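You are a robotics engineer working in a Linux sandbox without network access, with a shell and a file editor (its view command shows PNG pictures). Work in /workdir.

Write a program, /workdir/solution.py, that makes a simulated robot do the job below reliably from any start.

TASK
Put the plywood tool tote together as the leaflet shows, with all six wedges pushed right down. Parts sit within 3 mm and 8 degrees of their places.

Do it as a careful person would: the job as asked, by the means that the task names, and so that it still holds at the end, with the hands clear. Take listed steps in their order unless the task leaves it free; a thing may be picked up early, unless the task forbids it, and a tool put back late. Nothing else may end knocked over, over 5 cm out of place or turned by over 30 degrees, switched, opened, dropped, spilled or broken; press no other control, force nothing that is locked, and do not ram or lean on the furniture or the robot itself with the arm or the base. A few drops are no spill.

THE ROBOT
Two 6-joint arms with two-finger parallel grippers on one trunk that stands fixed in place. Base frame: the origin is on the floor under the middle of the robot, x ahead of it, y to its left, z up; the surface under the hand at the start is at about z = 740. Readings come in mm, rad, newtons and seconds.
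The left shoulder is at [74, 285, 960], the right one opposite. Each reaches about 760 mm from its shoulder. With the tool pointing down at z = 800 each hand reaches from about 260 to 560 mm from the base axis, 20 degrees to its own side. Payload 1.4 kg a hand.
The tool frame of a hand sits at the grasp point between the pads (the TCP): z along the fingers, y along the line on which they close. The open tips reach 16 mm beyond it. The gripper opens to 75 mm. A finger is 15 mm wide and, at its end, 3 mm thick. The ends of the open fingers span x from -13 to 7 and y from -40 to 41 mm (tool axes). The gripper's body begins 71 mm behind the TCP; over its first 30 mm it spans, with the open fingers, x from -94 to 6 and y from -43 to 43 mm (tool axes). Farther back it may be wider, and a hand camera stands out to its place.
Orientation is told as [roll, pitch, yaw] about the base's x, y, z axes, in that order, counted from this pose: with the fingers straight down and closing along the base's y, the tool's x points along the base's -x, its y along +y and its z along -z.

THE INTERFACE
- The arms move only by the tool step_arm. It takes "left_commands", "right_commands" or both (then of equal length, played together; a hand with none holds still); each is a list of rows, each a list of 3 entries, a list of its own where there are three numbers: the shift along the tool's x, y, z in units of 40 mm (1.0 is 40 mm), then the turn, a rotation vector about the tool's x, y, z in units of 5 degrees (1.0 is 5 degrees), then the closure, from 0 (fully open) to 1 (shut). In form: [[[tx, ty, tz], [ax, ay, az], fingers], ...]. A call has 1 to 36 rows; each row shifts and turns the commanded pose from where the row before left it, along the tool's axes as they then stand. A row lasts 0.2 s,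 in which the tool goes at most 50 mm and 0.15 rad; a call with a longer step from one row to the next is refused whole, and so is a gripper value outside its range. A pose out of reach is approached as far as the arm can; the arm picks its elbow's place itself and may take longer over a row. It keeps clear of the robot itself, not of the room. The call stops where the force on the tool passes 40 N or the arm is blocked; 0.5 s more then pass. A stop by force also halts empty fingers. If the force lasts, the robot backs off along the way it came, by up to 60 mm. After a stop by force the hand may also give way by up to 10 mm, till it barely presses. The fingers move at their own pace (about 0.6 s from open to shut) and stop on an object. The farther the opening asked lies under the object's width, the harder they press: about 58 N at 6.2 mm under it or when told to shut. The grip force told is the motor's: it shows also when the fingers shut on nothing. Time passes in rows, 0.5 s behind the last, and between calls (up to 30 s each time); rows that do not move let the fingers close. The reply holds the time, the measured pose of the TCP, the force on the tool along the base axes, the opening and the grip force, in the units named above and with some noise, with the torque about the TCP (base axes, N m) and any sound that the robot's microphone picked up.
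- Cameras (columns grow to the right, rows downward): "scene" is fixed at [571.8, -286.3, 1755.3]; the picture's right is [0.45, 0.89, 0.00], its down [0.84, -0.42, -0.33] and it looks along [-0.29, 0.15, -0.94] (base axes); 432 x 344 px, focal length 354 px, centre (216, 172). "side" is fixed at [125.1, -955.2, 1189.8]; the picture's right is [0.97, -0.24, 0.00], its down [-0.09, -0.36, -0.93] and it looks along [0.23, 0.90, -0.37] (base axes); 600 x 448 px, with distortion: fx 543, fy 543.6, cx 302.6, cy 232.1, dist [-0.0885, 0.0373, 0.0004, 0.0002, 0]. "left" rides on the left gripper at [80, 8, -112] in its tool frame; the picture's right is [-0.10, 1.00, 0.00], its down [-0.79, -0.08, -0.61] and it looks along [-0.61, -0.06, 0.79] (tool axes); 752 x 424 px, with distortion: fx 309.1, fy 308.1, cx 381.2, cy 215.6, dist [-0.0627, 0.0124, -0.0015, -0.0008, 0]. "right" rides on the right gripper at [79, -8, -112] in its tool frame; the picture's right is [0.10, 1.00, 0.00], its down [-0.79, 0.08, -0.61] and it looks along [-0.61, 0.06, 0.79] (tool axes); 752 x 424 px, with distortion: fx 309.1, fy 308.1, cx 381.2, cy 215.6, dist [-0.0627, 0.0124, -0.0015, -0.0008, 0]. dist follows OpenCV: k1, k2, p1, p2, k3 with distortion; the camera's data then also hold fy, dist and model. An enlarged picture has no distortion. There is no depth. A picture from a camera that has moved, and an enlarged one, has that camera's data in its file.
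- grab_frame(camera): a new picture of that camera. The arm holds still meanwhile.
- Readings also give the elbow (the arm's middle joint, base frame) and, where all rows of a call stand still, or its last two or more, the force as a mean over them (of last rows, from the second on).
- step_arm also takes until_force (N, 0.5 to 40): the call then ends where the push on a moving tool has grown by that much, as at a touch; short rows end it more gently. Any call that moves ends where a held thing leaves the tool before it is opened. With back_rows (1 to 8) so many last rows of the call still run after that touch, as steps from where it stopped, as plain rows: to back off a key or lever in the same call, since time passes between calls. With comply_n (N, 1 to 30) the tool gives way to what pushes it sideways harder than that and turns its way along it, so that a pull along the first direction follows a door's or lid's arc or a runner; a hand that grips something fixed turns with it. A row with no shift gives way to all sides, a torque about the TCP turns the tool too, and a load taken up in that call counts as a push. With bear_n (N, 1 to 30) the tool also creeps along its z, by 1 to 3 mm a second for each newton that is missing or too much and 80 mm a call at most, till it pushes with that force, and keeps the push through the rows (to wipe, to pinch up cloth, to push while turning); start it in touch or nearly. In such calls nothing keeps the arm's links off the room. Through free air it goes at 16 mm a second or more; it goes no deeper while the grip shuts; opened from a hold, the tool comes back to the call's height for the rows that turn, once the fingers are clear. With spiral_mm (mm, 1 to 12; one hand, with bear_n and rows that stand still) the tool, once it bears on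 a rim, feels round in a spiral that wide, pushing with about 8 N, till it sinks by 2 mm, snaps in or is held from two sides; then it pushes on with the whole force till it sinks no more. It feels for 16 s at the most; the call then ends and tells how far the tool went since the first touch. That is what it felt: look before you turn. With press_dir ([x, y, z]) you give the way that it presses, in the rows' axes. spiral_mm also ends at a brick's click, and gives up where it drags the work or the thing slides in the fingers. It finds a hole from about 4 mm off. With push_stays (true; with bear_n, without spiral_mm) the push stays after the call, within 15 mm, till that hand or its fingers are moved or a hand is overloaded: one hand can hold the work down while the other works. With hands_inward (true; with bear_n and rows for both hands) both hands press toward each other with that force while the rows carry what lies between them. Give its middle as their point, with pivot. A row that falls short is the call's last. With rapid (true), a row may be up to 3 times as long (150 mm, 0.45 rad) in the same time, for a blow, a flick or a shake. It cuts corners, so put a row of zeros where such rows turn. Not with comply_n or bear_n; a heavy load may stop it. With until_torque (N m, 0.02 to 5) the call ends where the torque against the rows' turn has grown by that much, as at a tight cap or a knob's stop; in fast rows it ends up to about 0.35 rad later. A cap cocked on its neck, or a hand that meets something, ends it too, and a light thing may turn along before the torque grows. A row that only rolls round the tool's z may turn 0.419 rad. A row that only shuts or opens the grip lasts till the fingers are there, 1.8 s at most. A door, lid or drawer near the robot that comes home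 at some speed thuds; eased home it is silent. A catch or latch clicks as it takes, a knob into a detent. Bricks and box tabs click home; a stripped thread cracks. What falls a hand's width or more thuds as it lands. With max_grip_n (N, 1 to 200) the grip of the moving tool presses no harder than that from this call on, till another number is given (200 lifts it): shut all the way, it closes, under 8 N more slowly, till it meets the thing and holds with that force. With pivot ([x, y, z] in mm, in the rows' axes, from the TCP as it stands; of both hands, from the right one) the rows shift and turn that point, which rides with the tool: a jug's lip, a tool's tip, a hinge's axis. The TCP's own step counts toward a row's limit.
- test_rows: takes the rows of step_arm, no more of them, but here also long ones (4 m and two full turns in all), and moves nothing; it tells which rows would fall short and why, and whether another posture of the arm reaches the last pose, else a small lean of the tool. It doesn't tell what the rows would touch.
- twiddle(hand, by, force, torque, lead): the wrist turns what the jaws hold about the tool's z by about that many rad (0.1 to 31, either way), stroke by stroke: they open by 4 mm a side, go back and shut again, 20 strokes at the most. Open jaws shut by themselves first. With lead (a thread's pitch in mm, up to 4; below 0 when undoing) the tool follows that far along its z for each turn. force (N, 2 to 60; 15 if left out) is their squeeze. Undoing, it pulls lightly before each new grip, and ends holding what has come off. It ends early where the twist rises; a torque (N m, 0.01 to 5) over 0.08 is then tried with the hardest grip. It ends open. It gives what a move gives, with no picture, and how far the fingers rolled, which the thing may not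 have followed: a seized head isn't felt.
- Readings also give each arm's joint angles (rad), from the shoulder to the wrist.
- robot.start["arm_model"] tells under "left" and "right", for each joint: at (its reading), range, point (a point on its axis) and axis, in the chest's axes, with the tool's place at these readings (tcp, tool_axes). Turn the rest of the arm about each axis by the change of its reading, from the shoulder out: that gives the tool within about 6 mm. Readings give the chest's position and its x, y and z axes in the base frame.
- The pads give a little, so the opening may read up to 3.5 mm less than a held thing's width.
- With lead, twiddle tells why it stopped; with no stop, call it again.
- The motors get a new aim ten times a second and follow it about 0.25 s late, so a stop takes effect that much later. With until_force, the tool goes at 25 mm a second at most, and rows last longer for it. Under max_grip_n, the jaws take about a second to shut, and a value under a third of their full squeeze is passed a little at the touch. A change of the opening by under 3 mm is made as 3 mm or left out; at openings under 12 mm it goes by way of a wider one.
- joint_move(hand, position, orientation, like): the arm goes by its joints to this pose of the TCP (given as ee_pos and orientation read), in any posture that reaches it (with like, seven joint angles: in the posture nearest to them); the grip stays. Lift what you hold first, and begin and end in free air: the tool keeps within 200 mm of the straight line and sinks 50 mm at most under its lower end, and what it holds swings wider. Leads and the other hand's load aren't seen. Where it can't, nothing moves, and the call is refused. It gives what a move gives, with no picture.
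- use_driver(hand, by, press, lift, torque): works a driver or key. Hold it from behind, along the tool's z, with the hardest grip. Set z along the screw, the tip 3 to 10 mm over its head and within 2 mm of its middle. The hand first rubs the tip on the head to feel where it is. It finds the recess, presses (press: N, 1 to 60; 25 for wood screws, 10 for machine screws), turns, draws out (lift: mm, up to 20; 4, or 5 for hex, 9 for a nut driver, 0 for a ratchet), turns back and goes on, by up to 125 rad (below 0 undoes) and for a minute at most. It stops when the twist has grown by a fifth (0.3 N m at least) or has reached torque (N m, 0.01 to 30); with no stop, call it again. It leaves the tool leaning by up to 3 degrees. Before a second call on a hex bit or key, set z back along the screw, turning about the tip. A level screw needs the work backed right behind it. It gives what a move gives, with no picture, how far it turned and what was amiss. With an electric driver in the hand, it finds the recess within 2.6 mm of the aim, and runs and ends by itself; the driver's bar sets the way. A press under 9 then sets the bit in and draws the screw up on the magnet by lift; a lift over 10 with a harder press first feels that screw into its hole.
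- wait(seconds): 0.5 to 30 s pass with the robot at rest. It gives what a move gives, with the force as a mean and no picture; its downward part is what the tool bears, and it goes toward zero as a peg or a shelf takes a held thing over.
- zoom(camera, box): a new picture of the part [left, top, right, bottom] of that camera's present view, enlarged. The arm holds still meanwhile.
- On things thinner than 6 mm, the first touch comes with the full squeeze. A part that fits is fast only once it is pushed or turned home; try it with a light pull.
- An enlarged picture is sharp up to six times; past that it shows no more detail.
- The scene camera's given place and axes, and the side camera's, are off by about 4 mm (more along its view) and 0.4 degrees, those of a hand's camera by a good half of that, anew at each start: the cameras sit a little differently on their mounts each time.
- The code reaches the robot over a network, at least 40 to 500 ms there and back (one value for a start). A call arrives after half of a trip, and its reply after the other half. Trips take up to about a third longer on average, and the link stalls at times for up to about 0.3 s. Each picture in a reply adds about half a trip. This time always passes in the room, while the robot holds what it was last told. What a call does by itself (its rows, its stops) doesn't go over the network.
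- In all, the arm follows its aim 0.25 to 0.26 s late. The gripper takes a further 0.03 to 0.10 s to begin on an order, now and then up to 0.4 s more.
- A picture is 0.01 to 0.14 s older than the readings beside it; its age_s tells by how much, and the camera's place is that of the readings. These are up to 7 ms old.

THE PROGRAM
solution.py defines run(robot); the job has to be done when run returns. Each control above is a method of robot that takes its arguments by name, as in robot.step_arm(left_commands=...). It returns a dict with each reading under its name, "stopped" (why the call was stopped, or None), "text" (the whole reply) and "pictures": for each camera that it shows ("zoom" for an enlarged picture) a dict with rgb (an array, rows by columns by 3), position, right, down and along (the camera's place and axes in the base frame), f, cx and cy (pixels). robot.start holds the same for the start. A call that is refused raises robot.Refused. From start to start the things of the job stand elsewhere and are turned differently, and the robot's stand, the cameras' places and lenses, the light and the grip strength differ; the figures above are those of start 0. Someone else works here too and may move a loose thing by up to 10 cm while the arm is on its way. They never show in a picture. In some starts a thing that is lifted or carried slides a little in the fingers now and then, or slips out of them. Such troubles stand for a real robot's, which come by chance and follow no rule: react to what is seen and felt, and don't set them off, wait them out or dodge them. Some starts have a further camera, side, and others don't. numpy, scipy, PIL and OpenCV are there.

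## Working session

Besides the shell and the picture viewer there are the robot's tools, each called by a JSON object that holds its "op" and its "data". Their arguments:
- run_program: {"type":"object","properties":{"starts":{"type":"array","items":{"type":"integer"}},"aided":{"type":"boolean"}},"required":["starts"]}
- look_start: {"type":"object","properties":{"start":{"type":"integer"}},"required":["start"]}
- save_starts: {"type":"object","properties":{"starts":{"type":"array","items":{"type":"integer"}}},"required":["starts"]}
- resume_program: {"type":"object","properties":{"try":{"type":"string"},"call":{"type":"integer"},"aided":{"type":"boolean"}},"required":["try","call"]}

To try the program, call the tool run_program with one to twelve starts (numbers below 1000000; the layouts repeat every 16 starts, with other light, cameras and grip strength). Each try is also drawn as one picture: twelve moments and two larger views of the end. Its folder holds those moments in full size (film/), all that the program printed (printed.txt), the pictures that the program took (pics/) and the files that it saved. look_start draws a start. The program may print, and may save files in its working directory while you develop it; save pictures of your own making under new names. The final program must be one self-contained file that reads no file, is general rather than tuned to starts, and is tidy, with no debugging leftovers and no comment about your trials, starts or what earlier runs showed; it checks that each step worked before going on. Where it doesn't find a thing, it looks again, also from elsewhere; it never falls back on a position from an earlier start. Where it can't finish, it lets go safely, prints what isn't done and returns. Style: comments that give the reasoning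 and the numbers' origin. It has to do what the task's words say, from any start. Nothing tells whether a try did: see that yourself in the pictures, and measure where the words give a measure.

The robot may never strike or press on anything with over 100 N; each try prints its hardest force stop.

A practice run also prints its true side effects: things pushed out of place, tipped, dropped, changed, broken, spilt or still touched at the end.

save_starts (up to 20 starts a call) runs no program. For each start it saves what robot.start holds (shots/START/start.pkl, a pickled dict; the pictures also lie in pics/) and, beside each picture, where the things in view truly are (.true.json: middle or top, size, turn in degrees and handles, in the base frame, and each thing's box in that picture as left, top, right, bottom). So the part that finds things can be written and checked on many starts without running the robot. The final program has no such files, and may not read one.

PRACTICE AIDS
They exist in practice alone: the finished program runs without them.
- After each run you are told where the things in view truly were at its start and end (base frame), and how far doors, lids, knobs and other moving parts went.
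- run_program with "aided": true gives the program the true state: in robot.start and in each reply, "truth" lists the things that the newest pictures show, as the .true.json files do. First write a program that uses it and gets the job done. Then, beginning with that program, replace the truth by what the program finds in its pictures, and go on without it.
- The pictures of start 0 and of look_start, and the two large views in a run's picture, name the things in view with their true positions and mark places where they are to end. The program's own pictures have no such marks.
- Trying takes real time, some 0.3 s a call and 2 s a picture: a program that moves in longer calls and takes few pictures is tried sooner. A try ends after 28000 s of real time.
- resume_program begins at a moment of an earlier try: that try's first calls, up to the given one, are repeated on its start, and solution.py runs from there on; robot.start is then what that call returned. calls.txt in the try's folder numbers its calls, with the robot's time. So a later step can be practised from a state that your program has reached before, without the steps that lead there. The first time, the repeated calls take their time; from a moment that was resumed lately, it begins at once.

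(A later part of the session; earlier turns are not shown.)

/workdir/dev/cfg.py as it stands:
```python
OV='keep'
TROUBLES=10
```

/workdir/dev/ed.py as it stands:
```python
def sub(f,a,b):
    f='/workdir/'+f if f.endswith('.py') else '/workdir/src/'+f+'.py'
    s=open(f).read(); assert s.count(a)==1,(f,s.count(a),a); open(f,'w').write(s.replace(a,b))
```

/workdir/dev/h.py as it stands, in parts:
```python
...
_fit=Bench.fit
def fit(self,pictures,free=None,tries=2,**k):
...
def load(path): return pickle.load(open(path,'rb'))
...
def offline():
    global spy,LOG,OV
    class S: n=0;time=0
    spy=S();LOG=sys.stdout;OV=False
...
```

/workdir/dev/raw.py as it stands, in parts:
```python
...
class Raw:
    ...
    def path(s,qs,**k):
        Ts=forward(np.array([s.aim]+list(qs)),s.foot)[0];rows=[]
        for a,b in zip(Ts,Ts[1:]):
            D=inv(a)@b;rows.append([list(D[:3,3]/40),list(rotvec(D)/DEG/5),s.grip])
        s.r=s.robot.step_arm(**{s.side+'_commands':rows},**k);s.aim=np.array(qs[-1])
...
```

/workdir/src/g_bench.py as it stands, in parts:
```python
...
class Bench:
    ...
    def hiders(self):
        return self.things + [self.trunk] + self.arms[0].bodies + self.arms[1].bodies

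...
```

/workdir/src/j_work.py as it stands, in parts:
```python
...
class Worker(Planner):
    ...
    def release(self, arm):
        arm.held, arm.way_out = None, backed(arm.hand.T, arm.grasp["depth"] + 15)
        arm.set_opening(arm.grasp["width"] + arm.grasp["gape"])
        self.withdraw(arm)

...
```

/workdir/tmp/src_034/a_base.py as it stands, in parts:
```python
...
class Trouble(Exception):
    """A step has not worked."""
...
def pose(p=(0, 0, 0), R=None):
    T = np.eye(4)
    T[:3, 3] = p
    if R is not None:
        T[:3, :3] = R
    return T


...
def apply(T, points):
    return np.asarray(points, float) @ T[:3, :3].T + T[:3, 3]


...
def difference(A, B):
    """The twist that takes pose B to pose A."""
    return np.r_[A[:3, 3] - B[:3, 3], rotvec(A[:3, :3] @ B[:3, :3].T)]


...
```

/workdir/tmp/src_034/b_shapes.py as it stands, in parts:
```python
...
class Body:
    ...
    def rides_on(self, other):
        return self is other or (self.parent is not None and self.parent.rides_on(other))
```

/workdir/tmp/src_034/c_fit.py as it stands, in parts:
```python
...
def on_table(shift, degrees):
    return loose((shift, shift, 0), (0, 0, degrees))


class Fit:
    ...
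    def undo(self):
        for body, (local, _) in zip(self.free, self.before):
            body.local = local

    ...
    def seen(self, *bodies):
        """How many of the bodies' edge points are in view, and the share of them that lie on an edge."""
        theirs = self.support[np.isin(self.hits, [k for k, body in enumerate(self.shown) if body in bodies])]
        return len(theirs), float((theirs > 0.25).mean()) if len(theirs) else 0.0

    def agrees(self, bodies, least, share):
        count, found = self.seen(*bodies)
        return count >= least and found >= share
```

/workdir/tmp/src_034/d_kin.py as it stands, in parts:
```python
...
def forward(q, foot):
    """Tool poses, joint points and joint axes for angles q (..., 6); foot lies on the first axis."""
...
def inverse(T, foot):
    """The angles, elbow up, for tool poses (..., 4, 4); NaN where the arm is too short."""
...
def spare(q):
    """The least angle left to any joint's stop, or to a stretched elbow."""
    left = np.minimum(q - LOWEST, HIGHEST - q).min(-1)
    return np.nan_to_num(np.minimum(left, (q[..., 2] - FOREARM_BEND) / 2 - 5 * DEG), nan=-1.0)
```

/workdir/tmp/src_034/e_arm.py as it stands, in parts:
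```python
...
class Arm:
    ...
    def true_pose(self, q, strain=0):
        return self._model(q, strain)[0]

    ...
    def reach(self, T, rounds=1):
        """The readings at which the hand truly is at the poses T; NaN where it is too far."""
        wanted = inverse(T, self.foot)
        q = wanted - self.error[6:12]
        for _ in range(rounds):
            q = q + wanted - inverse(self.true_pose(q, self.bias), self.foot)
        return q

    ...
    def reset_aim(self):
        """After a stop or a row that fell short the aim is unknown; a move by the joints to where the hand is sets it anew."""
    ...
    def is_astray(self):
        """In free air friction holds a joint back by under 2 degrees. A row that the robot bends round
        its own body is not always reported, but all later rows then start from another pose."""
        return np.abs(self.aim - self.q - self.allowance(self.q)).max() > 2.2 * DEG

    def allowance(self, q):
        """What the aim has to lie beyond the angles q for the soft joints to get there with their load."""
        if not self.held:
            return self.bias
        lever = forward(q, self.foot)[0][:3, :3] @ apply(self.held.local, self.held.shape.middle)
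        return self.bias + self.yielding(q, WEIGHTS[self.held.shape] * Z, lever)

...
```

```bash
cd /workdir; cat src/k_job.py
```

```text
# ---------------------------------------------------------------------------
# Finding again what has been moved or dropped
# ---------------------------------------------------------------------------

class Finder(Worker):
    def close_views(self, points):
        """Close pictures of the points: from above, and then from each free hand."""
        yield self.picture(self.scene, points, 60)
        for arm in sorted(self.arms, key=lambda a: -a.sign * points[:, 1].mean()):
            try:
                if not arm.held:
                    self.hand_view(arm, points, 200)
                    yield self.picture(arm.camera, points, 60)
            except Trouble:
                pass

    def is_there(self, part):
        for picture in self.close_views(apply(part.T, part.shape.outline)):
            count, share = self.fit([picture]).seen(part)
            if count >= 25 and not 0.4 < share < 0.6:
                return share > 0.5
        return True

    def find_in_seat(self, part):
        """Looks whether a part that has gone from beside an open seat has dropped into it, or part of the way."""
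        seats = [seat for step in self.steps for seat in step if seat.shape is part.shape and not seat.part]
        seat = min(seats, key=lambda seat: norm(seat.at()[:3, 3] - part.T[:3, 3]), default=None)
        if seat is None or norm(seat.at()[:3, 3] - part.T[:3, 3]) > seat.depth + 40:
            return False
        way, before = seat.facing(part), part.T
        guesses = [before] + [way.at(short) for short in np.arange(0, min(seat.depth, 60), 8)]
        points = np.vstack([apply(T, part.shape.outline) for T in (before, way.at())])
        for picture in itertools.islice(self.close_views(points), 1, None):
            found = []
            for part.T in guesses:
                fit = Fit([picture], [part], self.hiders() + [part], {part: loose(1.2 + 2.5 * np.abs(way.direction()), 3)}, 3)
                if fit.agrees([part], 25, 0.65) and offsets(part, way)[0].max() < seat.depth:
                    found.append((fit.score, part.T))
            if found:
                part.T = max(found, key=lambda f: f[0])[1]
                part.ride_on(seat.on)
                self.things.append(part)
                seat.part, seat.tries = part, 0
                return True
        part.T = before
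        return False

    def find_on_table(self, part):
        """Looks for a panel or the bar round where it was, standing or lying."""
        area = around(part.T[:3, 3], 200)
        for picture in itertools.chain([self.overview()], self.hand_views(area, 165)):
            for R, height in LIES[part.shape]:
                part.T = pose((*part.T[:2, 3], TABLE + height), R)
                if self.spot(picture, [part], area, (0, 2 * np.pi)):
                    return
        raise Trouble(f"the {part.name} is not to be found")

    def take_stock(self):
        overview = self.overview()
        for root in [self.floor, self.block, self.rest] + self.of(HOLDER):
            group = [root] + [thing for thing in self.group(root) if thing is not root]
            fit = self.fit([self.picture(self.scene, corners_of(group), 40)], {root: on_table(3, 1.5)})
            if fit.seen(*group)[0] >= 30 and not fit.agrees(group, 30, 0.5) and not fit.agrees([root], 30, 0.6):
                near, far = around(root.T[:3, 3], 130), around(root.T[:3, 3], 300)
                turns = heading(root.T) + np.array([-70, 70]) * DEG
                views = itertools.chain([(overview, near), (overview, far)], ((p, far) for p in self.hand_views(near, 165)))
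                if not any(self.spot(picture, group, area, turns) for picture, area in views):
                    raise Trouble(f"the {root.name} is not to be seen")
        for part in [thing for thing in self.things if thing in self.doubted and thing.shape in GRASPS]:
            if part is not self.floor and not any(arm.held is part for arm in self.arms) and not self.is_there(part):
                say("LOST", part.name, part.T[:3, 3].round())
                self.lose(part)
        while self.missing:
            part = self.missing[0]
            if part.shape is WEDGE:     # the search for one may have turned up another as well
                count = 7 - sum(other.shape is WEDGE for other in self.missing)
                if len(self.of(WEDGE)) < count and not self.find_in_seat(part):
                    self.find_wedges(part.T[:3, 3], count)
            elif not self.find_in_seat(part):
                self.find_on_table(part)
            say("FOUND", self.things[-1].name, self.things[-1].T[:3, 3].round(), self.things[-1].T[2, :3].round(1))
            self.missing.pop(0)
        self.doubted = set()


# ---------------------------------------------------------------------------
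# The whole job
# ---------------------------------------------------------------------------

# A smooth run takes some 40 steps; these limits only end one that gets nowhere.
MOST_STEPS, MOST_TROUBLES, MOST_IN_A_ROW = 200, 25, 4


class Job(Finder):
    upset = 0       # steps that have gone wrong in a row
    troubles = 0    # and in all

    def take_next(self):
        part, seat, cost, arm, grasp, way = self.next_move()
        say("=====", seat.kind, seat.at()[:3, 3].round(), "part", part.T[:3, 3].round(), arm.side, round(cost, 1), *(("left", way.left, "ask", way.cost,
            "lean", round(angle_between((way.at() @ grasp["T"])[:3, 2], -Z) / DEG)) if way else ("PASS",)), "w", grasp["width"])
        arm.goal, arm.tries = seat, 0
        self.take(arm, part, grasp, 66 if part.parent is self.floor and part.shape is not WEDGE else 32)
        if way is None:
            self.pass_on(arm, [seat])

    def pass_on(self, arm, seats):
        """Passes the held part to the other hand, if that can bring it to one of the seats. Returns whether it has."""
        part, other = arm.held, arm.other
        meeting = part.shape is not WEDGE and seats and not other.held and self.meeting(arm, part, part.local, seats)
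        if not meeting:
            return False
        q, grasp, other.goal = meeting
        say("  PASSING", forward(q, arm.foot)[0][:3, 3].round(), (q / DEG).round(), "w", grasp["width"])
        self.travel(arm, q)
        self.check_seen(self.watch(arm), [part], part.name)
        arm.busy, other.tries = True, arm.tries
        self.close_on(other, part, grasp)
        part.parent, part.local = other.hand, other.lie
        other.held, other.way_out = part, None
        self.release(arm)
        self.watch(other, slip=2)
        self.park(arm)
        return True

    def lay_anywhere(self, arm):
        """Lowers the held part onto a clear patch of the table, as flat as may be, and lets go. It is then looked for anew."""
        part = arm.held
        spots = self.clearings(part.shape, (WEDGE_LIES if part.shape is WEDGE else LIES[part.shape])[-1:]) @ (*part.shape.middle, 1)
        hands = self.downward(900, 75)
        corners = carried(hands, apply(part.local, part.shape.corners))
        hands[:, :2, 3] = np.resize(spots, (len(hands), 4))[:, :2] - corners.mean(1)[:, :2]
        hands[:, 2, 3] = TABLE + 2 - corners[..., 2].min(1)
        wide = arm.grasp["width"] + arm.grasp["gape"]
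        stages = [(hands, wide), (shifted(hands, 50 * Z), wide), (backed(hands, arm.grasp["depth"] + 15), wide)]
        costs = self.rate(arm, stages, self.obstacles(arm, other=False), 0.3) + np.ptp(corners[..., 2], axis=1) / 60
        if costs.min() == np.inf:
            raise Trouble(f"the {part.name} can't be put anywhere")
        say("LAY ANYWHERE", hands[costs.argmin()][:3, 3].round())
        self.travel(arm, arm.angles(shifted(hands[costs.argmin()], 50 * Z)))
        must(arm.line(hands[costs.argmin()], 6, 0.6))
        arm.relax()
        self.lose(part)
        self.release(arm)
        self.take_stock()

    def set_down(self, arm):
        """Puts what the arm holds into the seat that it is meant for or, failing that, where it can be taken anew."""
        part, arm.tries = arm.held, arm.tries + 1
        if arm.tries == 3 and arm.goal.kind == "wedge":     # what it is to hold may have slid over its hole
            for seat in self.steps[4] if arm.goal.on is self.bar else self.steps[0]:
                if seat.part:
                    seat.part.home = None
        places = self.places_to_lay(part.shape)
        for seats in [[arm.goal]] * (arm.tries <= 2) + (places if arm.tries <= 3 else places[::-1]):
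            seat, way = next(((seat, way) for seat in seats for way in [self.bring(arm, seat)] if way), (None, None))
            if way:
                break
            if arm.tries <= 4 and self.pass_on(arm, seats):
                return
        else:
            return self.lay_anywhere(arm)
        say("  way", way.kind, "left", way.left, "ask", way.cost)
        arm.failures.append(way.at() @ inv(part.local))     # till it has worked
        try:
            eyes = self.feed(arm, way)
            arm.failures.pop()
        except Trouble:
            # A part that is in its joint would drag the tote along if it were drawn out; it is let go and pressed home.
            if not (arm.has_hold() and way.depth and offsets(part, way)[0].min() < way.gates[-1] - 5):
                raise
            arm.relax()
            eyes = []
        part.ride_on(way.on if way.on.shape else None)
        self.release(arm)
        for other in itertools.chain(*self.steps):
            if other is seat:
                seat.part, seat.tries = part, seat.tries * (seat.part is part)
            elif other.part is part:
                other.part = None
        right_in = self.inspect(arm, part, seat, eyes)
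        self.withdraw(arm.other)
        if seat.part and right_in and not (way.left and part.shape is WEDGE):      # that one hasn't been pushed yet
            part.home = seat.facing(part).local
        if seat.kind == "block" and not right_in and offsets(part, seat.facing(part))[0].max() > 4:
            self.inspect(self.press(part, seat, 4), part, seat)

    def drive_home(self, seat):
        """Works on a part that is in its seat but not right in. If that is of no use, it is taken out again."""
        part, seat.tries = seat.part, seat.tries + 1
        pushed_by_hand = seat.kind in ("end", "bar")
        if seat.tries > len(seat.pushes) and not pushed_by_hand:
            seat.part = None
        elif self.inspect(None if pushed_by_hand else self.press(part, seat, seat.pushes[seat.tries - 1]), part, seat):
            part.home = seat.facing(part).local
        elif pushed_by_hand:
            plan = self.plan([part], [seat], 0.6).get((part, seat))
            if plan is None:
                raise Trouble(f"the {part.name} can't be pushed right in")
            _, arm, grasp, _ = plan
            arm.goal, arm.tries = seat, 0
            self.take(arm, part, grasp, 0)

    def drag_back(self):
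        """Slides the tote back to where its floor lay, which leaves the hands most room and reach.
        It is drawn by a tenon, or by an end once that is wedged."""
        way = difference(self.floor_place, self.floor.T)
        moves = [twisted(self.floor.T, way * share) @ inv(self.floor.T) for share in (0.5, 1)]
        handles = [self.floor] + [seat.part for seat in self.steps[0] if all(wedge.is_done() for wedge in self.steps[1])]
        options = []
        for arm, part in itertools.product(self.arms, handles):
            grasps = GRASPS[part.shape]
            hands, wide = part.T @ grasps["T"], grasps["width"] + grasps["gape"]
            stages = [(backed(move @ hands, back), wide) for move in moves for back in (0, grasps["depth"] + 15)]
            costs = (self.rate_taking(arm, part, grasps, 0.3) + grasps["cost"] + self.shunning(arm, hands) +
                     self.rate(arm, stages, self.obstacles(arm, self.group(self.floor), other=False), 0.3))
            options.append((costs.min(), arm, part, grasps[costs.argmin()]))
        cost, arm, part, grasp = min(options, key=lambda option: option[0])
        say("DRAG", way[:2].round(), round(way[5] / DEG), arm.side, part.name, round(cost, 1))
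        if cost == np.inf:
            return
        self.close_on(arm, part, grasp)
        before = arm.hand.T
        stopped = arm.line(moves[-1] @ before, 6, 0.6, 3)
        arm.relax()
        gone = difference(arm.hand.T @ inv(before) @ self.floor.T, self.floor.T)
        self.floor.T = twisted(self.floor.T, gone * (1, 1, 0, 0, 0, 1))
        self.release(arm)
        must(stopped)
        self.take_stock()

    def regroup(self):
        """Gets the hands out of the work and looks at the whole bench again."""
        for arm in self.arms:
            if arm.held and arm.gap < 4:
                part, arm.held = arm.held, None
                self.lose(part)
                arm.set_opening(10)     # the robot may stop one more call for what has left the fingers
            elif arm.held and not arm.has_hold():       # it has turned in the fingers, and is only laid down
                arm.grasp["width"], arm.tries = arm.gap + 1, 3
        for arm in sorted(self.arms, key=lambda a: a.held is None):
            self.withdraw(arm)
        for arm in self.arms:
            if arm.held:
                self.examine(arm)
        self.take_stock()
        way = difference(self.floor_place, self.floor.T)
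        if (norm(way[:3]) > 25 or abs(way[5]) > 12 * DEG) and not any(arm.held for arm in self.arms):
            self.drag_back()

    def review(self):
        """A last look at the tote from either side. Returns whether every part is still in its place."""
        for arm in self.arms:
            points = corners_of(self.group(self.floor))
            self.hand_view(arm, points[arm.sign * (points[:, 1] - self.floor.T[1, 3]) > 0], 240)
        self.doubted &= set(self.group(self.floor))
        if self.doubted:
            say("DOUBTED", [(t.name, t.T[:3, 3].round()) for t in self.doubted])
            self.take_stock()
        return not self.open_seats()

    def step(self):
        """Does the next thing that there is to do. Returns whether the tote is finished."""
        holding = [arm for arm in self.arms if arm.held]
        unfinished = [seat for seat in self.open_seats() if seat.part]
        if not self.steps:
            self.survey()
            self.steps = self.seats()
        elif self.upset:
            self.regroup()
        elif holding:
            self.set_down(holding[0])
        elif unfinished:
            self.drive_home(unfinished[0])
        elif not self.open_seats():
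            return self.review()
        elif self.doubted:
            say("DOUBTED", [(t.name, t.T[:3, 3].round()) for t in self.doubted])
            self.regroup()
        else:
            self.take_next()
        return False

    def attempt(self, action):
        """Runs the action and notes whether it has gone wrong; a fit that breaks down counts as that, too."""
        try:
            result, self.upset = action(), 0
            return result
        except (Trouble, self.robot.Refused, ValueError) as trouble:
            say("TROUBLE", trouble)
            print(f"Hitch: {trouble}.")
            self.upset, self.troubles = self.upset + 1, self.troubles + 1
            return None

    def stand_down(self):
        """Lays down what is still held, and takes the hands away."""
        for arm in self.arms * 3:
            self.attempt(lambda: self.withdraw(arm))
            if arm.held and arm.gap > 4:
                arm.tries = max(arm.tries, 3)
                self.attempt(lambda: self.set_down(arm))
        for arm in self.arms:
            if arm.held:        # no place will take it: it is lowered onto whatever is under it
                drop = next(mm for mm in range(0, 900, 2) if clearance(
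                    corners_of([arm.held])[None] - mm * Z, np.zeros(len(arm.held.shape.corners)), self.obstacles(arm)).min() < 3)
                self.attempt(lambda: arm.line(shifted(arm.hand.T, -drop * Z), 6))
                arm.held.ride_on(None)
                arm.held = None
                self.attempt(lambda: arm.set_opening(75))
        for arm in self.arms * 2:
            self.attempt(lambda: self.park(arm, 105))

    def work(self):
        finished = False
        for _ in range(MOST_STEPS):
            finished = self.attempt(self.step)
            if finished or self.upset >= MOST_IN_A_ROW or self.troubles >= MOST_TROUBLES:
                break
        self.stand_down()
        if finished:
            print("The tote is together and all six wedges are down.")
        else:
            left = [seat.kind for step in self.steps for seat in step if not seat.is_done()]
            left = [kind for k, kind in enumerate(left) if kind != "bar" or "bar" in left[:k]]
            print("Not done: " + (", ".join(left) or "the last check" if self.steps else "the parts were not all found") + ".")


def run(robot):
    Job(robot).work()
```

```bash
cd /workdir; cat dev/drive.py; cat dev/h.py; cat dev/t54.py; cat dev/t10.py; cat sl lg
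```

```text
"""dev driver: runs the job with checkpoints; settings in /workdir/dev/cfg.py"""
import h
from h import *
class Enough(Exception): pass
def run(robot):
    cfg={};exec(open('/workdir/dev/cfg.py').read(),cfg)
    h.OV=cfg.get('OV',True)
    h.VERBOSE=cfg.get('VERBOSE',False)
    lib.MOST_TROUBLES=cfg.get('TROUBLES',25)
    robot=begin(robot)
    step=Job.step;n=[0]
    def stepped(job):
        if job.steps: keep(f'ck_{robot.n}',job);say('CHECKPOINT',robot.n,'cpu',round(time.process_time()))
        n[0]+=1
        if n[0]>cfg.get('STEPS',999): raise Enough('steps used')
        try: return step(job)
        except ValueError: say(traceback.format_exc());raise
    Job.step=stepped
    drop=cfg.get('DROP',{}).get(int(os.getcwd().split('start')[-1].split('_')[0]))
    if drop:
        bring=Worker.bring;seen=[]
        def dropping(job,arm,seat):
            if seat.kind==drop[0] and arm.held not in seen:
                seen.append(arm.held)
                if len(seen)==drop[1]:
                    way=job.best_way(arm,seat);T=shifted(way.at(way.depth+15),60*Z+4*way.aside())@inv(arm.held.local)
                    q=arm.reach(T,2)
                    if not spare(q)>0: q=arm.angles(shifted(T,-20*Z))
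                    job.make_room(arm,[T])
                    c=np.array([arm.q]+job.route(arm,q,job.obstacles(arm)));g=np.r_[0,np.cumsum(travel_time(c[1:],c[:-1]))];u=g[-1]*drop[2]
                    job.go_by(arm,list(c[1:][g[1:]<u])+[np.array([np.interp(u,g,x) for x in c.T])])
                    say('DEV DROP',arm.held.T[:3,3].round());arm.set_opening(40);arm.set_opening(0);raise Trouble('dev drop')
            return bring(job,arm,seat)
        Worker.bring=dropping
    def main():
        if cfg.get('RESUME'):
            job=load(cfg['RESUME']);attach(job,robot);patch(job);robot.n=int(cfg['RESUME'].split('_')[-1][:-4]);job.troubles=0
        else: job=Job(robot)
        if cfg.get('EXP'): exec(open(cfg['EXP']).read(),{**vars(h),'job':job,'robot':robot});return
        job.work();keep(f'end_{robot.n}',job)
    guarded(main)
"""dev harness: records calls, saves overlays of fits, checkpoints"""
import lib,copyreg,traceback,io
from lib import *
_names={id(v):k for k,v in vars(lib).items() if isinstance(v,Shape)}
for i,s in enumerate(FINGERS): _names[id(s)]=f'FINGERS[{i}]'
for i,s in enumerate(LINKS): _names[id(s)]=f'LINKS[{i}]'
def _shape(n): return eval(n,vars(lib))
copyreg.pickle(Shape,lambda s:(_shape,(_names[id(s)],)))
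def _shape_name(s): return _names.get(id(s))
def _none(): return None
class Spy:
    def __init__(s,robot):
        s.robot=robot;s.start=robot.start;s.Refused=robot.Refused;s.n=0;s.time=robot.start['time'];s.last=robot.start;s.truth=robot.start.get('truth');s.log=[];s.worst=0
    def __reduce__(s): return (_none,())
    def __getattr__(s,name):
        f=getattr(s.robot,name)
        def call(**k):
            s.n+=1
            r=f(**k);s.time=r.get('time',s.time)
            if 'left_ee_pos' in r: s.last=r
            if r.get('truth') is not None and r.get('pictures'): s.truth=r['truth']
            if r.get('stopped'): say('  !! stopped:',r['stopped'])
            t=r.get('text','')
            for line in t.splitlines():
                if 'sound' in line.lower() or 'hear' in line.lower(): say('  !! ',line[:150])
            s.log.append((s.n,name,k,{a:b for a,b in r.items() if a not in('pictures','truth')}))
            return r
        return call
spy=None;LOG=None;OV=True;count=[0]
def say(*a):
    LOG.write(f'[{spy.n:4d} {spy.time:6.1f}] '+' '.join(str(x) for x in a)+'\n');LOG.flush()
lib.say=say
_fit=Bench.fit
def fit(self,pictures,free=None,tries=2,**k):
    before={t:t.T for t in self.things+[a.hand for a in self.arms]};t0=time.process_time()
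    pre=dumps((self,pictures,free,tries,k)) if OV=='keep' else None
    f=_fit(self,pictures,free,tries,**k)
    count[0]+=1;tag=f'{spy.n:04d}_{count[0]%10}'
    txt=[]
    for b in f.free:
        if b in before:
            d=difference(b.T,before[b])
            if norm(d[:3])>1 or norm(d[3:])>DEG: txt.append(f'{b.name[:5]}:{d[:3].round(1).tolist()}{(d[3:]/DEG).round(1).tolist()}'.replace(' ',''))
    sup=' '.join(f'{b.name[:3]}{f.seen(b)[0]}/{f.seen(b)[1]*100:.0f}' for b in f.shown if f.seen(b)[0]>8 and (f.seen(b)[1]<.6 or (free and b in free) or b.name=='floor'))
    say(f'  fit {tag} {"".join(p.camera.name[0] for p in pictures)} {time.process_time()-t0:.1f}s',' '.join(txt),'|',sup)
    if OV:
        ims=[overlay(f,i) for i in range(len(pictures))]
        h=max(i.shape[0] for i in ims)
        cv2.imwrite(f'o{tag}.jpg',np.hstack([np.pad(i,((0,h-i.shape[0]),(0,0),(0,0))) for i in ims])[...,::-1],[1,88])
        if pre: open(f'f{tag}.pkl','wb').write(pre)
    return f
Bench.fit=fit
def _pic(camera,rgb,f,centre,dist,size):
    d={'f':f[0],'fy':f[1],'cx':centre[0]+.5,'cy':centre[1]+.5,'dist':dist,'size':size}
    if rgb is not None: d['rgb']=cv2.imdecode(rgb,1)
    return Picture(d,camera)
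copyreg.pickle(Picture,lambda p:(_pic,(p.camera,None if p.rgb is None else cv2.imencode('.png',p.rgb)[1],p.f,p.centre,p.dist,p.size)))
def dumps(x): return pickle.dumps(x)
def keep(name,x): open(name+'.pkl','wb').write(dumps(x))
def load(path): return pickle.load(open(path,'rb'))
def attach(job,robot):
    job.robot=robot
    for a in job.arms: a.robot=robot
def begin(robot):
    global spy,LOG
    spy=Spy(robot);LOG=open('log.txt','w');return spy
def offline():
    global spy,LOG,OV
    class S: n=0;time=0
    spy=S();LOG=sys.stdout;OV=False
_picture=Bench.picture
PICS=[]
def picture(self,*a,**k):
    p=_picture(self,*a,**k)
    if OV=='keep': keep(f'p{spy.n:04d}',(self,p,a,k))
    return p
Bench.picture=picture
def guarded(f):
    try: f()
    except Exception:
        say(traceback.format_exc());print(traceback.format_exc().strip().splitlines()[-1][:200])
    keep('calls',spy.log)

_run=Arm.run
def run_(self,path):
    r=_run(self,path)
    if VERBOSE: say('      ran',len(path),'lag',((self.aim-self.q)/DEG).round(2),'F',spy.last[self.side+'_wrist_force'])
    return r
VERBOSE=False
Arm.run=run_

def patch(job):
    for a in job.arms:
        for k,v in dict(joints=None,failures=[],push=np.zeros(6),grasp=None,goal=None,tries=0,way_out=None,lie=a.held and a.held.local).items(): a.__dict__.setdefault(k,v)
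    if not hasattr(job,'table_top'):
        feet=corners_of([job.block]+job.of(HOLDER));job.table_top=np.array([(feet[:,0].min(),feet[:,1].min()-190),(760,feet[:,1].max()+190)]);job.floor_place=job.floor.T
    if not getattr(job,'walls',0):
        feet=corners_of([job.block]+job.of(HOLDER));job.walls=[Body("wall", WALL, pose(Y * y)) for y in (feet[:, 1].min() - 460, feet[:, 1].max() + 460)]
    job.__dict__.setdefault('waiting',None);job.__dict__.setdefault('missing',[]);job.__dict__.setdefault('doubted',set())
    if getattr(job,'steps',0) and not hasattr(job.steps[0][0],'kind'): job.steps=job.seats()
def surveyed(s):
    b=load(sorted(glob.glob(f'/workdir/runs/02[01]_start{s}/ck_*.pkl'))[0]);patch(b);return b
from h import *
import sys
offline()
job=load('/workdir/runs/035_start34/ck_19.pkl')
floor=job.floor
def costs(x,y,yaw):
    floor.T=flat_pose(x,y,TABLE,(90+yaw)*DEG);job.bar=Body('bar',BAR,pose((0,0,WINDOW_Z)),floor);job.steps=job.seats();job.things=[floor];out=[]
    for step in job.steps:
        row=[]
        for seat in step:
            g=GRASPS[seat.shape];part=Body('',seat.shape)
            best=[9,9]
            for way in seat.ways():
                if way.left or way.cost>.7: continue
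                for k,arm in enumerate(job.arms): best[k]=min(best[k],(job.rate_seating(arm,part,way,g)+g['cost']).min())
            row.append(best)
        if step[0].kind=='bar': job.things.append(job.bar)
        else: job.things+=[Body('',s.shape,s.local,s.on) for s in step]
        out.append(' '.join(f'{min(b):.1f}' if step[0].kind not in('side','bar') else f'{b[0]:.1f}/{b[1]:.1f}' for b in row))
    return ' | '.join(out)
for x,y,yaw in eval(sys.argv[1]): print(x,y,yaw,costs(x,y,yaw),flush=True)
from h import *
offline()
def desc(seat,c,arm,g,way):
    if way is None: return f"{seat.kind[:2]}:{arm.side[0]}{c:.1f}PASSw{g['width']:.0f}"
    T=way.at()@g['T'];lean=np.sign(T[2,0])*np.arccos(-T[2,2])/DEG
    return f"{way.kind[:2]}{way.at()[:2,3].round() if way.kind in('table','rest') else ''}:{arm.side[0]}{c:.1f}/{lean:.0f}"+(f"w{g['width']:.0f}" if way.kind=='bar' or g['width']>30 else '')+(f"A{way.cost:.1f}" if way.cost else '')
def dry(b,s):
    t0=time.time();out=[]
    while b.open_seats() and len(out)<25:
        try: part,seat,c,arm,g,way=b.next_move()
        except Trouble as t: out.append(str(t)+str([x.local[:3,3] for x in b.open_seats()]));break
        out.append(desc(seat,c,arm,g,way));part.ride_on(seat.on if seat.on.shape else None);part.T=seat.at()
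        if seat.kind not in('block','table','rest','holder'): seat.part=part;part.home=seat.local
        if seat.kind=='end' and len(b.open_seats())==1:
            out+=[f'LOOSE{w.T[:3,3].round()}{w.T[:3,:3].round(1).tolist()}' for w in b.spare_parts(WEDGE) if w.parent is None]
    print(s,' '.join(out),round(time.time()-t0),'s',flush=True)
if __name__=='__main__':
  for s in [int(a) for a in sys.argv[1:]]:
    b=surveyed(s);b.steps=b.seats();dry(b,s)
#!/bin/bash
# sl run [from] : very short log
W=130 /workdir/lg $1 ${2:-0} | grep -v -e "in hand" -e CHECKP -e " gap " -e "take miss" -e " way " | sed -e 's/\[\[/[/;s/\]\]/]/;s/doubt with other/d/' | awk '{ if ($0 ~ / at \[/ && $0 !~ /left at/) {s=$0; sub(/.* at /,"",s); sub(/\] .*/,"]",s); printf "%s", s} else if ($0 ~ /left at/) {s=$0; sub(/.*left at /,"",s); sub(/\] .*\(/,"] (",s); printf " left%s", s} else if ($0 ~ /\] d /) {s=$0; sub(/.*\] d /,"",s); printf " d%s ", s} else {printf "\n%s ", $0}}' | cut -c1-${C:-300}; echo
#!/bin/bash
# lg run [from-call] : short log
f=$(ls -d /workdir/runs/$1* | head -1)/log.txt
grep -v " fit " $f | grep -v " ran " | awk -v a=${2:-0} -F'[][ ]+' '($2+0>=a || $0 !~ /^\[/)' | cut -c1-${W:-150} | sed -e "s/  */ /g" -e "s/ bias.*//" -e "s/\(0\.[0-9][0-9]\)[0-9]*/\1/g"
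```

```bash
cd /workdir; cat > dev/t55.py <<'E'
from h import *
import re
offline()
import h
h.LOG=open('/dev/null','w')
old=Bench.pushed_to
def spy_pushed(self,fit,root):
    group=[t for t in fit.shown if t.rides_on(root)];count,share=fit.seen(*group)
    if count<25 or share>.7: return None
    T0=root.T
    wider=Fit(fit.pictures,group,self.hiders(),{root:on_table(11,25 if root.shape is WEDGE else 4)},4)
    T=root.T;wider.undo()
    ok=wider.agrees(group,25,max(share+.15,.62))
    if ok:
        d=difference(T,T0);mid=apply(T0,root.shape.middle)
        total=sum(len(b.shape.edge) for b in self.group(root))
        res=max(p.f[0]/norm(p.camera.T[:3,3]-mid) for p in fit.pictures)
        print(f'   {root.name:6s} d={d[:2].round(0)} {d[5]/DEG:.1f} n {count}/{total} {share:.2f} -> {wider.seen(*group)[0]} {wider.seen(*group)[1]:.2f} px/mm {res:.1f} dist {min(norm(p.camera.T[:3,3]-mid) for p in fit.pictures):.0f} sd {(np.sqrt(np.diag(wider.spread))*(11,11,4)).round(1)} all {fit.seen(*fit.shown)[0]} {fit.seen(*[b for b in fit.shown if b not in group])[1]:.2f} at {T[:2,3].round()}')
    return T if ok else None
Bench.pushed_to=spy_pushed
for run in sys.argv[1:]:
  for d in sorted(glob.glob(f'/workdir/runs/{run}*')):
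    for line in open(d+'/log.txt'):
        m=re.search(r'fit (\d+_\d) (\w+) ',line)
        if not m: continue
        hits=[(n,eval(v)) for n,v in re.findall(r'(floor|block|rest|holde):(\[[^\]]*\])',line)]
        hits=[(n,v) for n,v in hits if norm(v)>6]
        if hits and int(m[1][:4])>25 and os.path.exists(f'{d}/f{m[1]}.pkl'):
            print(d.split('/')[-1],m[1],m[2],hits)
            job,pics,free,tries,k=load(f'{d}/f{m[1]}.pkl');h._fit(job,pics,free,tries)
E
cd dev; time python t55.py 035 034 033 2>&1 | cut -c1-170
```

```text
035_start34 0749_3 s [('floor', [-3.2, -5.4, 0.0])]
035_start34 0783_5 llr [('floor', [0.8, -6.7, 0.0])]
035_start34 0808_7 l [('block', [-5.7, 5.4, 0.0])]
   block  d=[-7.  5.] -2.0 n 69/492 0.33 -> 66 0.88 px/mm 5.1 dist 103 sd [0.1 0.6 0.1] all 364 0.82 at [354.  36.]
035_start40 0465_1 l [('rest', [-2.6, 8.9, 0.0])]
   rest   d=[-1.  8.] 1.6 n 56/144 0.57 -> 55 0.76 px/mm 0.5 dist 604 sd [0.6 2.7 0.8] all 838 0.68 at [ 648. -160.]
035_start40 0471_3 s [('rest', [3.0, -9.0, 0.0])]
   rest   d=[  0. -10.] -0.2 n 104/144 0.57 -> 103 0.99 px/mm 1.0 dist 1181 sd [0.2 0.2 0.2] all 942 0.81 at [ 650. -169.]
035_start40 0486_4 l [('rest', [-3.0, 12.4, 0.0])]
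   rest   d=[-1. 12.] 1.9 n 65/144 0.54 -> 61 0.72 px/mm 0.5 dist 607 sd [0.6 2.7 0.7] all 876 0.73 at [ 648. -157.]
035_start40 0492_6 s [('rest', [3.1, -12.5, 0.0])]
   rest   d=[  0. -13.] -0.3 n 103/144 0.66 -> 103 0.99 px/mm 1.0 dist 1181 sd [0.2 0.2 0.2] all 941 0.81 at [ 650. -169.]
035_start40 0498_1 l [('rest', [-2.8, 12.6, 0.0])]
   rest   d=[-1. 11.] 1.8 n 64/144 0.55 -> 57 0.77 px/mm 0.5 dist 607 sd [0.6 2.7 0.8] all 867 0.72 at [ 648. -157.]
035_start40 0504_3 s [('rest', [2.7, -12.6, 0.0])]
   rest   d=[  0. -12.] -0.3 n 102/144 0.63 -> 103 0.99 px/mm 1.0 dist 1181 sd [0.2 0.2 0.2] all 940 0.81 at [ 650. -169.]
035_start42 0558_9 rr [('floor', [4.9, -4.8, 0.0])]
   floor  d=[ 4. -4.] -2.2 n 495/1338 0.62 -> 501 0.80 px/mm 2.4 dist 313 sd [0.1 0.  0. ] all 1023 0.92 at [527. -30.]
035_start42 0561_0 l [('floor', [-5.4, -6.3, 0.0])]
   floor  d=[-1. -5.] 0.1 n 549/1338 0.52 -> 530 0.75 px/mm 0.8 dist 371 sd [0.1 0.1 0.1] all 1293 0.90 at [523. -37.]
035_start42 0676_6 r [('floor', [2.9, 12.7, 0.0])]
   floor  d=[ 2. 10.] -0.3 n 353/1566 0.52 -> 343 0.76 px/mm 0.9 dist 357 sd [0.1 0.1 0.1] all 1194 0.91 at [520. -28.]
034_start22 0319_2 rr [('rest', [11.9, 1.5, 0.0])]
   rest   d=[12.  2.] -0.1 n 31/720 0.65 -> 25 1.00 px/mm 2.2 dist 393 sd [0.6 0.6 0.6] all 669 0.92 at [ 580. -141.]
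034_start22 0329_6 rr [('rest', [-12.5, -1.6, 0.0])]
   rest   d=[-15.  -2.] 0.2 n 475/720 0.37 -> 497 0.97 px/mm 2.2 dist 331 sd [0.1 0.1 0. ] all 1250 0.96 at [ 567. -143.]
034_start25 0185_1 l [('floor', [1.2, -6.8, 0.0])]
033_start18 0274_1 l [('floor', [0.1, -10.7, 0.0])]
   floor  d=[-1. -9.] -0.2 n 384/1338 0.41 -> 345 0.64 px/mm 1.0 dist 311 sd [0.1 0.1 0.1] all 509 0.94 at [513.  37.]
033_start24 0147_2 l [('block', [-0.0, 8.7, 0.0])]
   block  d=[-0. 10.] 0.0 n 76/948 0.51 -> 63 1.00 px/mm 2.8 dist 110 sd [0.4 0.3 0.2] all 675 0.90 at [ 390. -116.]
033_start24 0336_7 lr [('floor', [-1.5, 6.7, 0.0])]
real	0m7.690s
user	0m14.608s
sys	0m0.176s
```

```bash
cd /workdir; cp -r src tmp/src_035; cat dev/ed.py; cat dev/lib.py; cat > tmp/e1.py <<'E'
import sys;sys.path.insert(0,'/workdir/dev')
from ed import sub
sub('a_base','''def inv(T):
    return pose(-T[:3, :3].T @ T[:3, 3], T[:3, :3].T)


''','')
sub('a_base','norm = np.linalg.norm\n','norm, inv = np.linalg.norm, np.linalg.inv\n')
sub('d_kin','''def inverse(T, foot):
    """The angles, elbow up, for tool poses (..., 4, 4); NaN where the arm is too short."""''','''def inverse(T, foot, nearest=False):
    """The angles, elbow up, for tool poses (..., 4, 4). Where the arm is too short
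    they are NaN, or the nearest with the elbow 5 degrees short of stretched."""''')
sub('d_kin','''    fold = np.arccos(np.where(np.abs(fold) < 1, fold, np.nan))''','''    fold = np.arccos(np.clip(fold, -1, np.cos(5 * DEG)) if nearest else np.where(np.abs(fold) < 1, fold, np.nan))''')
sub('e_arm','''    def reach(self, T, rounds=1):
        """The readings at which the hand truly is at the poses T; NaN where it is too far."""
        wanted = inverse(T, self.foot)
        q = wanted - self.error[6:12]
        for _ in range(rounds):
            q = q + wanted - inverse(self.true_pose(q, self.bias), self.foot)
        return q

    def angles(self, T):
        q = self.reach(T, 3)
        if not spare(q) > -3 * DEG:
            raise Trouble(f"the {self.side} hand can't reach {T[:3, 3].round()}")
        return q
''','''    def reach(self, T, rounds=1, nearest=False):
        """The readings at which the hand truly is at the poses T."""
        q = inverse(T, self.foot, True) - self.error[6:12]
        for left in range(rounds)[::-1]:
            q = inverse(T @ inv(self.true_pose(q, self.bias)) @ forward(q, self.foot)[0], self.foot, nearest or left)
        return q

    def angles(self, T):
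        """The readings for one pose; where a joint is at its end, 5 mm and 3 degrees off it will do."""
        q = np.clip(self.reach(T, 3, True), LOWEST - DEG, HIGHEST + DEG)
        miss = difference(self.true_pose(q, self.bias), T)
        if norm(miss[:3]) > 5 or norm(miss[3:]) > 3 * DEG:
            raise Trouble(f"the {self.side} hand can't reach {T[:3, 3].round()}")
        return q
''')
sub('e_arm','''        if not stopped and self.is_astray():
            self.reset_aim()
            return f"the {self.side} hand hasn't got to its aim"
        return stopped
''','''        if stopped or not self.is_astray():
            return stopped
        self.reset_aim()
        miss = difference(poses[-1], forward(self.q, self.foot)[0])
        if norm(miss[:3]) > 25 or norm(miss[3:]) > 8 * DEG:
            return f"the {self.side} hand hasn't got to its aim"
        return self.run([path[-1] + self.allowance(path[-1])])
''')
sub('g_bench','''        """Where a thing is, if the fit found few of its edges and clearly more are found up to 30 mm away."""''',
'''        """Where a thing is, if the fit found few of its edges and clearly more are found up to 30 mm away.
        A few edges, or far ones, also fit in wrong places, so the new place has to be fixed to about a mm."""''')
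sub('g_bench','''        return T if wider.agrees(group, 25, max(share + 0.15, 0.62)) else None''',
'''        sure = np.prod(wider.seen(*group)) > count * share + 15 and np.diag(wider.spread)[:2].max() < 0.11 ** 2
        return T if sure and wider.agrees(group, 25, max(share + 0.15, 0.62)) else None''')
sub('k_job','''        self.release(arm)
        for other in itertools.chain(*self.steps):
            if other is seat:
                seat.part, seat.tries = part, seat.tries * (seat.part is part)
            elif other.part is part:
                other.part = None
''','''        for other in itertools.chain(*self.steps):
            if other is seat:
                seat.part, seat.tries = part, seat.tries * (seat.part is part)
            elif other.part is part:
                other.part = None
        self.release(arm)
''')
sub('j_work','''        if part.parent is None:     # one picture tells its height badly, but it lies on the table
''','''        if seat.kind in ("table", "rest", "holder") and short.max() < 9:     # one picture tells badly how high it stands
''')
E
python tmp/e1.py; grep -n "np.linalg.inv" src/*.py
```

```text
def sub(f,a,b):
    f='/workdir/'+f if f.endswith('.py') else '/workdir/src/'+f+'.py'
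    s=open(f).read(); assert s.count(a)==1,(f,s.count(a),a); open(f,'w').write(s.replace(a,b))
import glob,os,sys,pickle,time
_ns=globals()
for _f in sorted(glob.glob('/workdir/src/*.py')):
    exec(compile(open(_f).read(),_f,'exec'),_ns)
np.set_printoptions(precision=2,suppress=True,linewidth=200)
from PIL import Image
def cam_T(p):
    U,_,V=np.linalg.svd(np.array([p['right'],p['down'],p['along']]).T)
    return pose(p['position'],U@V)
def read_T(r,side): return pose(r[side+'_ee_pos'],Rotation.from_euler('xyz',r[side+'_orientation']).as_matrix()@TOOL_DOWN)
def overlay(fit,k=0,s=1.0,gamma=.75):
    pic=fit.pictures[k]
    im=cv2.resize((255*(pic.rgb/255.)**gamma).astype(np.uint8),None,fx=s,fy=s,interpolation=cv2.INTER_CUBIC)
    pixels,normal,span,fine,J,owners,points=fit._points(pic)
    if len(pixels):
        pl,st=fit._peaks(pic,pixels,normal,span,3*fine+1)
        ok=(st*np.exp(-.5*(pl/1.5/fine[:,None])**2)).max(1)>.25
        for p,d,o in zip(pixels,span,ok):
            a=((p-d*.25+.5)*s-.5)*16;b=((p+d*.25+.5)*s-.5)*16
            cv2.line(im,tuple(int(v) for v in a),tuple(int(v) for v in b),(0,255,0) if o else (255,0,255),1,cv2.LINE_AA,4)
    return im
def sheet(ims,out,cols=2):
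    h=max(i.shape[0] for i in ims);w=max(i.shape[1] for i in ims);rows=(len(ims)+cols-1)//cols
    M=np.zeros((h*rows,w*cols,3),np.uint8)
    for k,i in enumerate(ims): M[k//cols*h:k//cols*h+i.shape[0],k%cols*w:k%cols*w+i.shape[1]]=i
    Image.fromarray(M).save(out)
def truth_T(t):
    c=np.array(t['centre']);y=t['yaw']*DEG;n=t['name']
    if n=='handle bar': return flat_pose(*c,y)
    if n=='wedge':
        if t['tilt']<10: return flat_pose(c[0],c[1],c[2]-2.5,y)
        return None
    if 'holder' in n: y+=np.pi/2
    return flat_pose(c[0],c[1],t['foot_top_z'][0],y)
SH={'tote floor':FLOOR,'handle bar':BAR,'tote end':END,'tote side':SIDE,'tote divider':DIVIDER,'wedge':WEDGE,'wedge block':BLOCK}
def truth_bodies(s):
    sys.path.insert(0,'/workdir');import json
    T={}
    for f in sorted(glob.glob(f'/workdir/shots/{s%16}/pics/*.true.json')):
        for t in json.load(open(f))['things']: T[(t['name'],tuple(t['centre']))]=t
    out=[]
    for t in T.values():
        if t['name'] in SH and truth_T(t) is not None:
            b=Body(t['name'],SH[t['name']],truth_T(t));out.append(b)
            if t['name']=='tote side': out.append(Body('holder',HOLDER,shifted(b.T,-9*Z)))
            if t['name']=='handle bar': out.append(Body('rest',REST,shifted(b.T,-27*Z)))
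    return out
src/a_base.py:16:norm, inv = np.linalg.norm, np.linalg.inv
src/c_fit.py:217:        first = np.linalg.inv((self.J.T / np.hypot(2 * self.fine, 0.2 * self.doubt) ** 2) @ self.J * 8 / len(self.J)
src/c_fit.py:226:                    results.append((self._score(zs, self.fine)[0], zs[0], np.linalg.inv(H[0]), like, self.owners))
src/c_fit.py:237:        return np.linalg.inv(H)
src/e_arm.py:207:        gain = self.doubt @ self._slopes().T @ np.linalg.inv(basis).T
```

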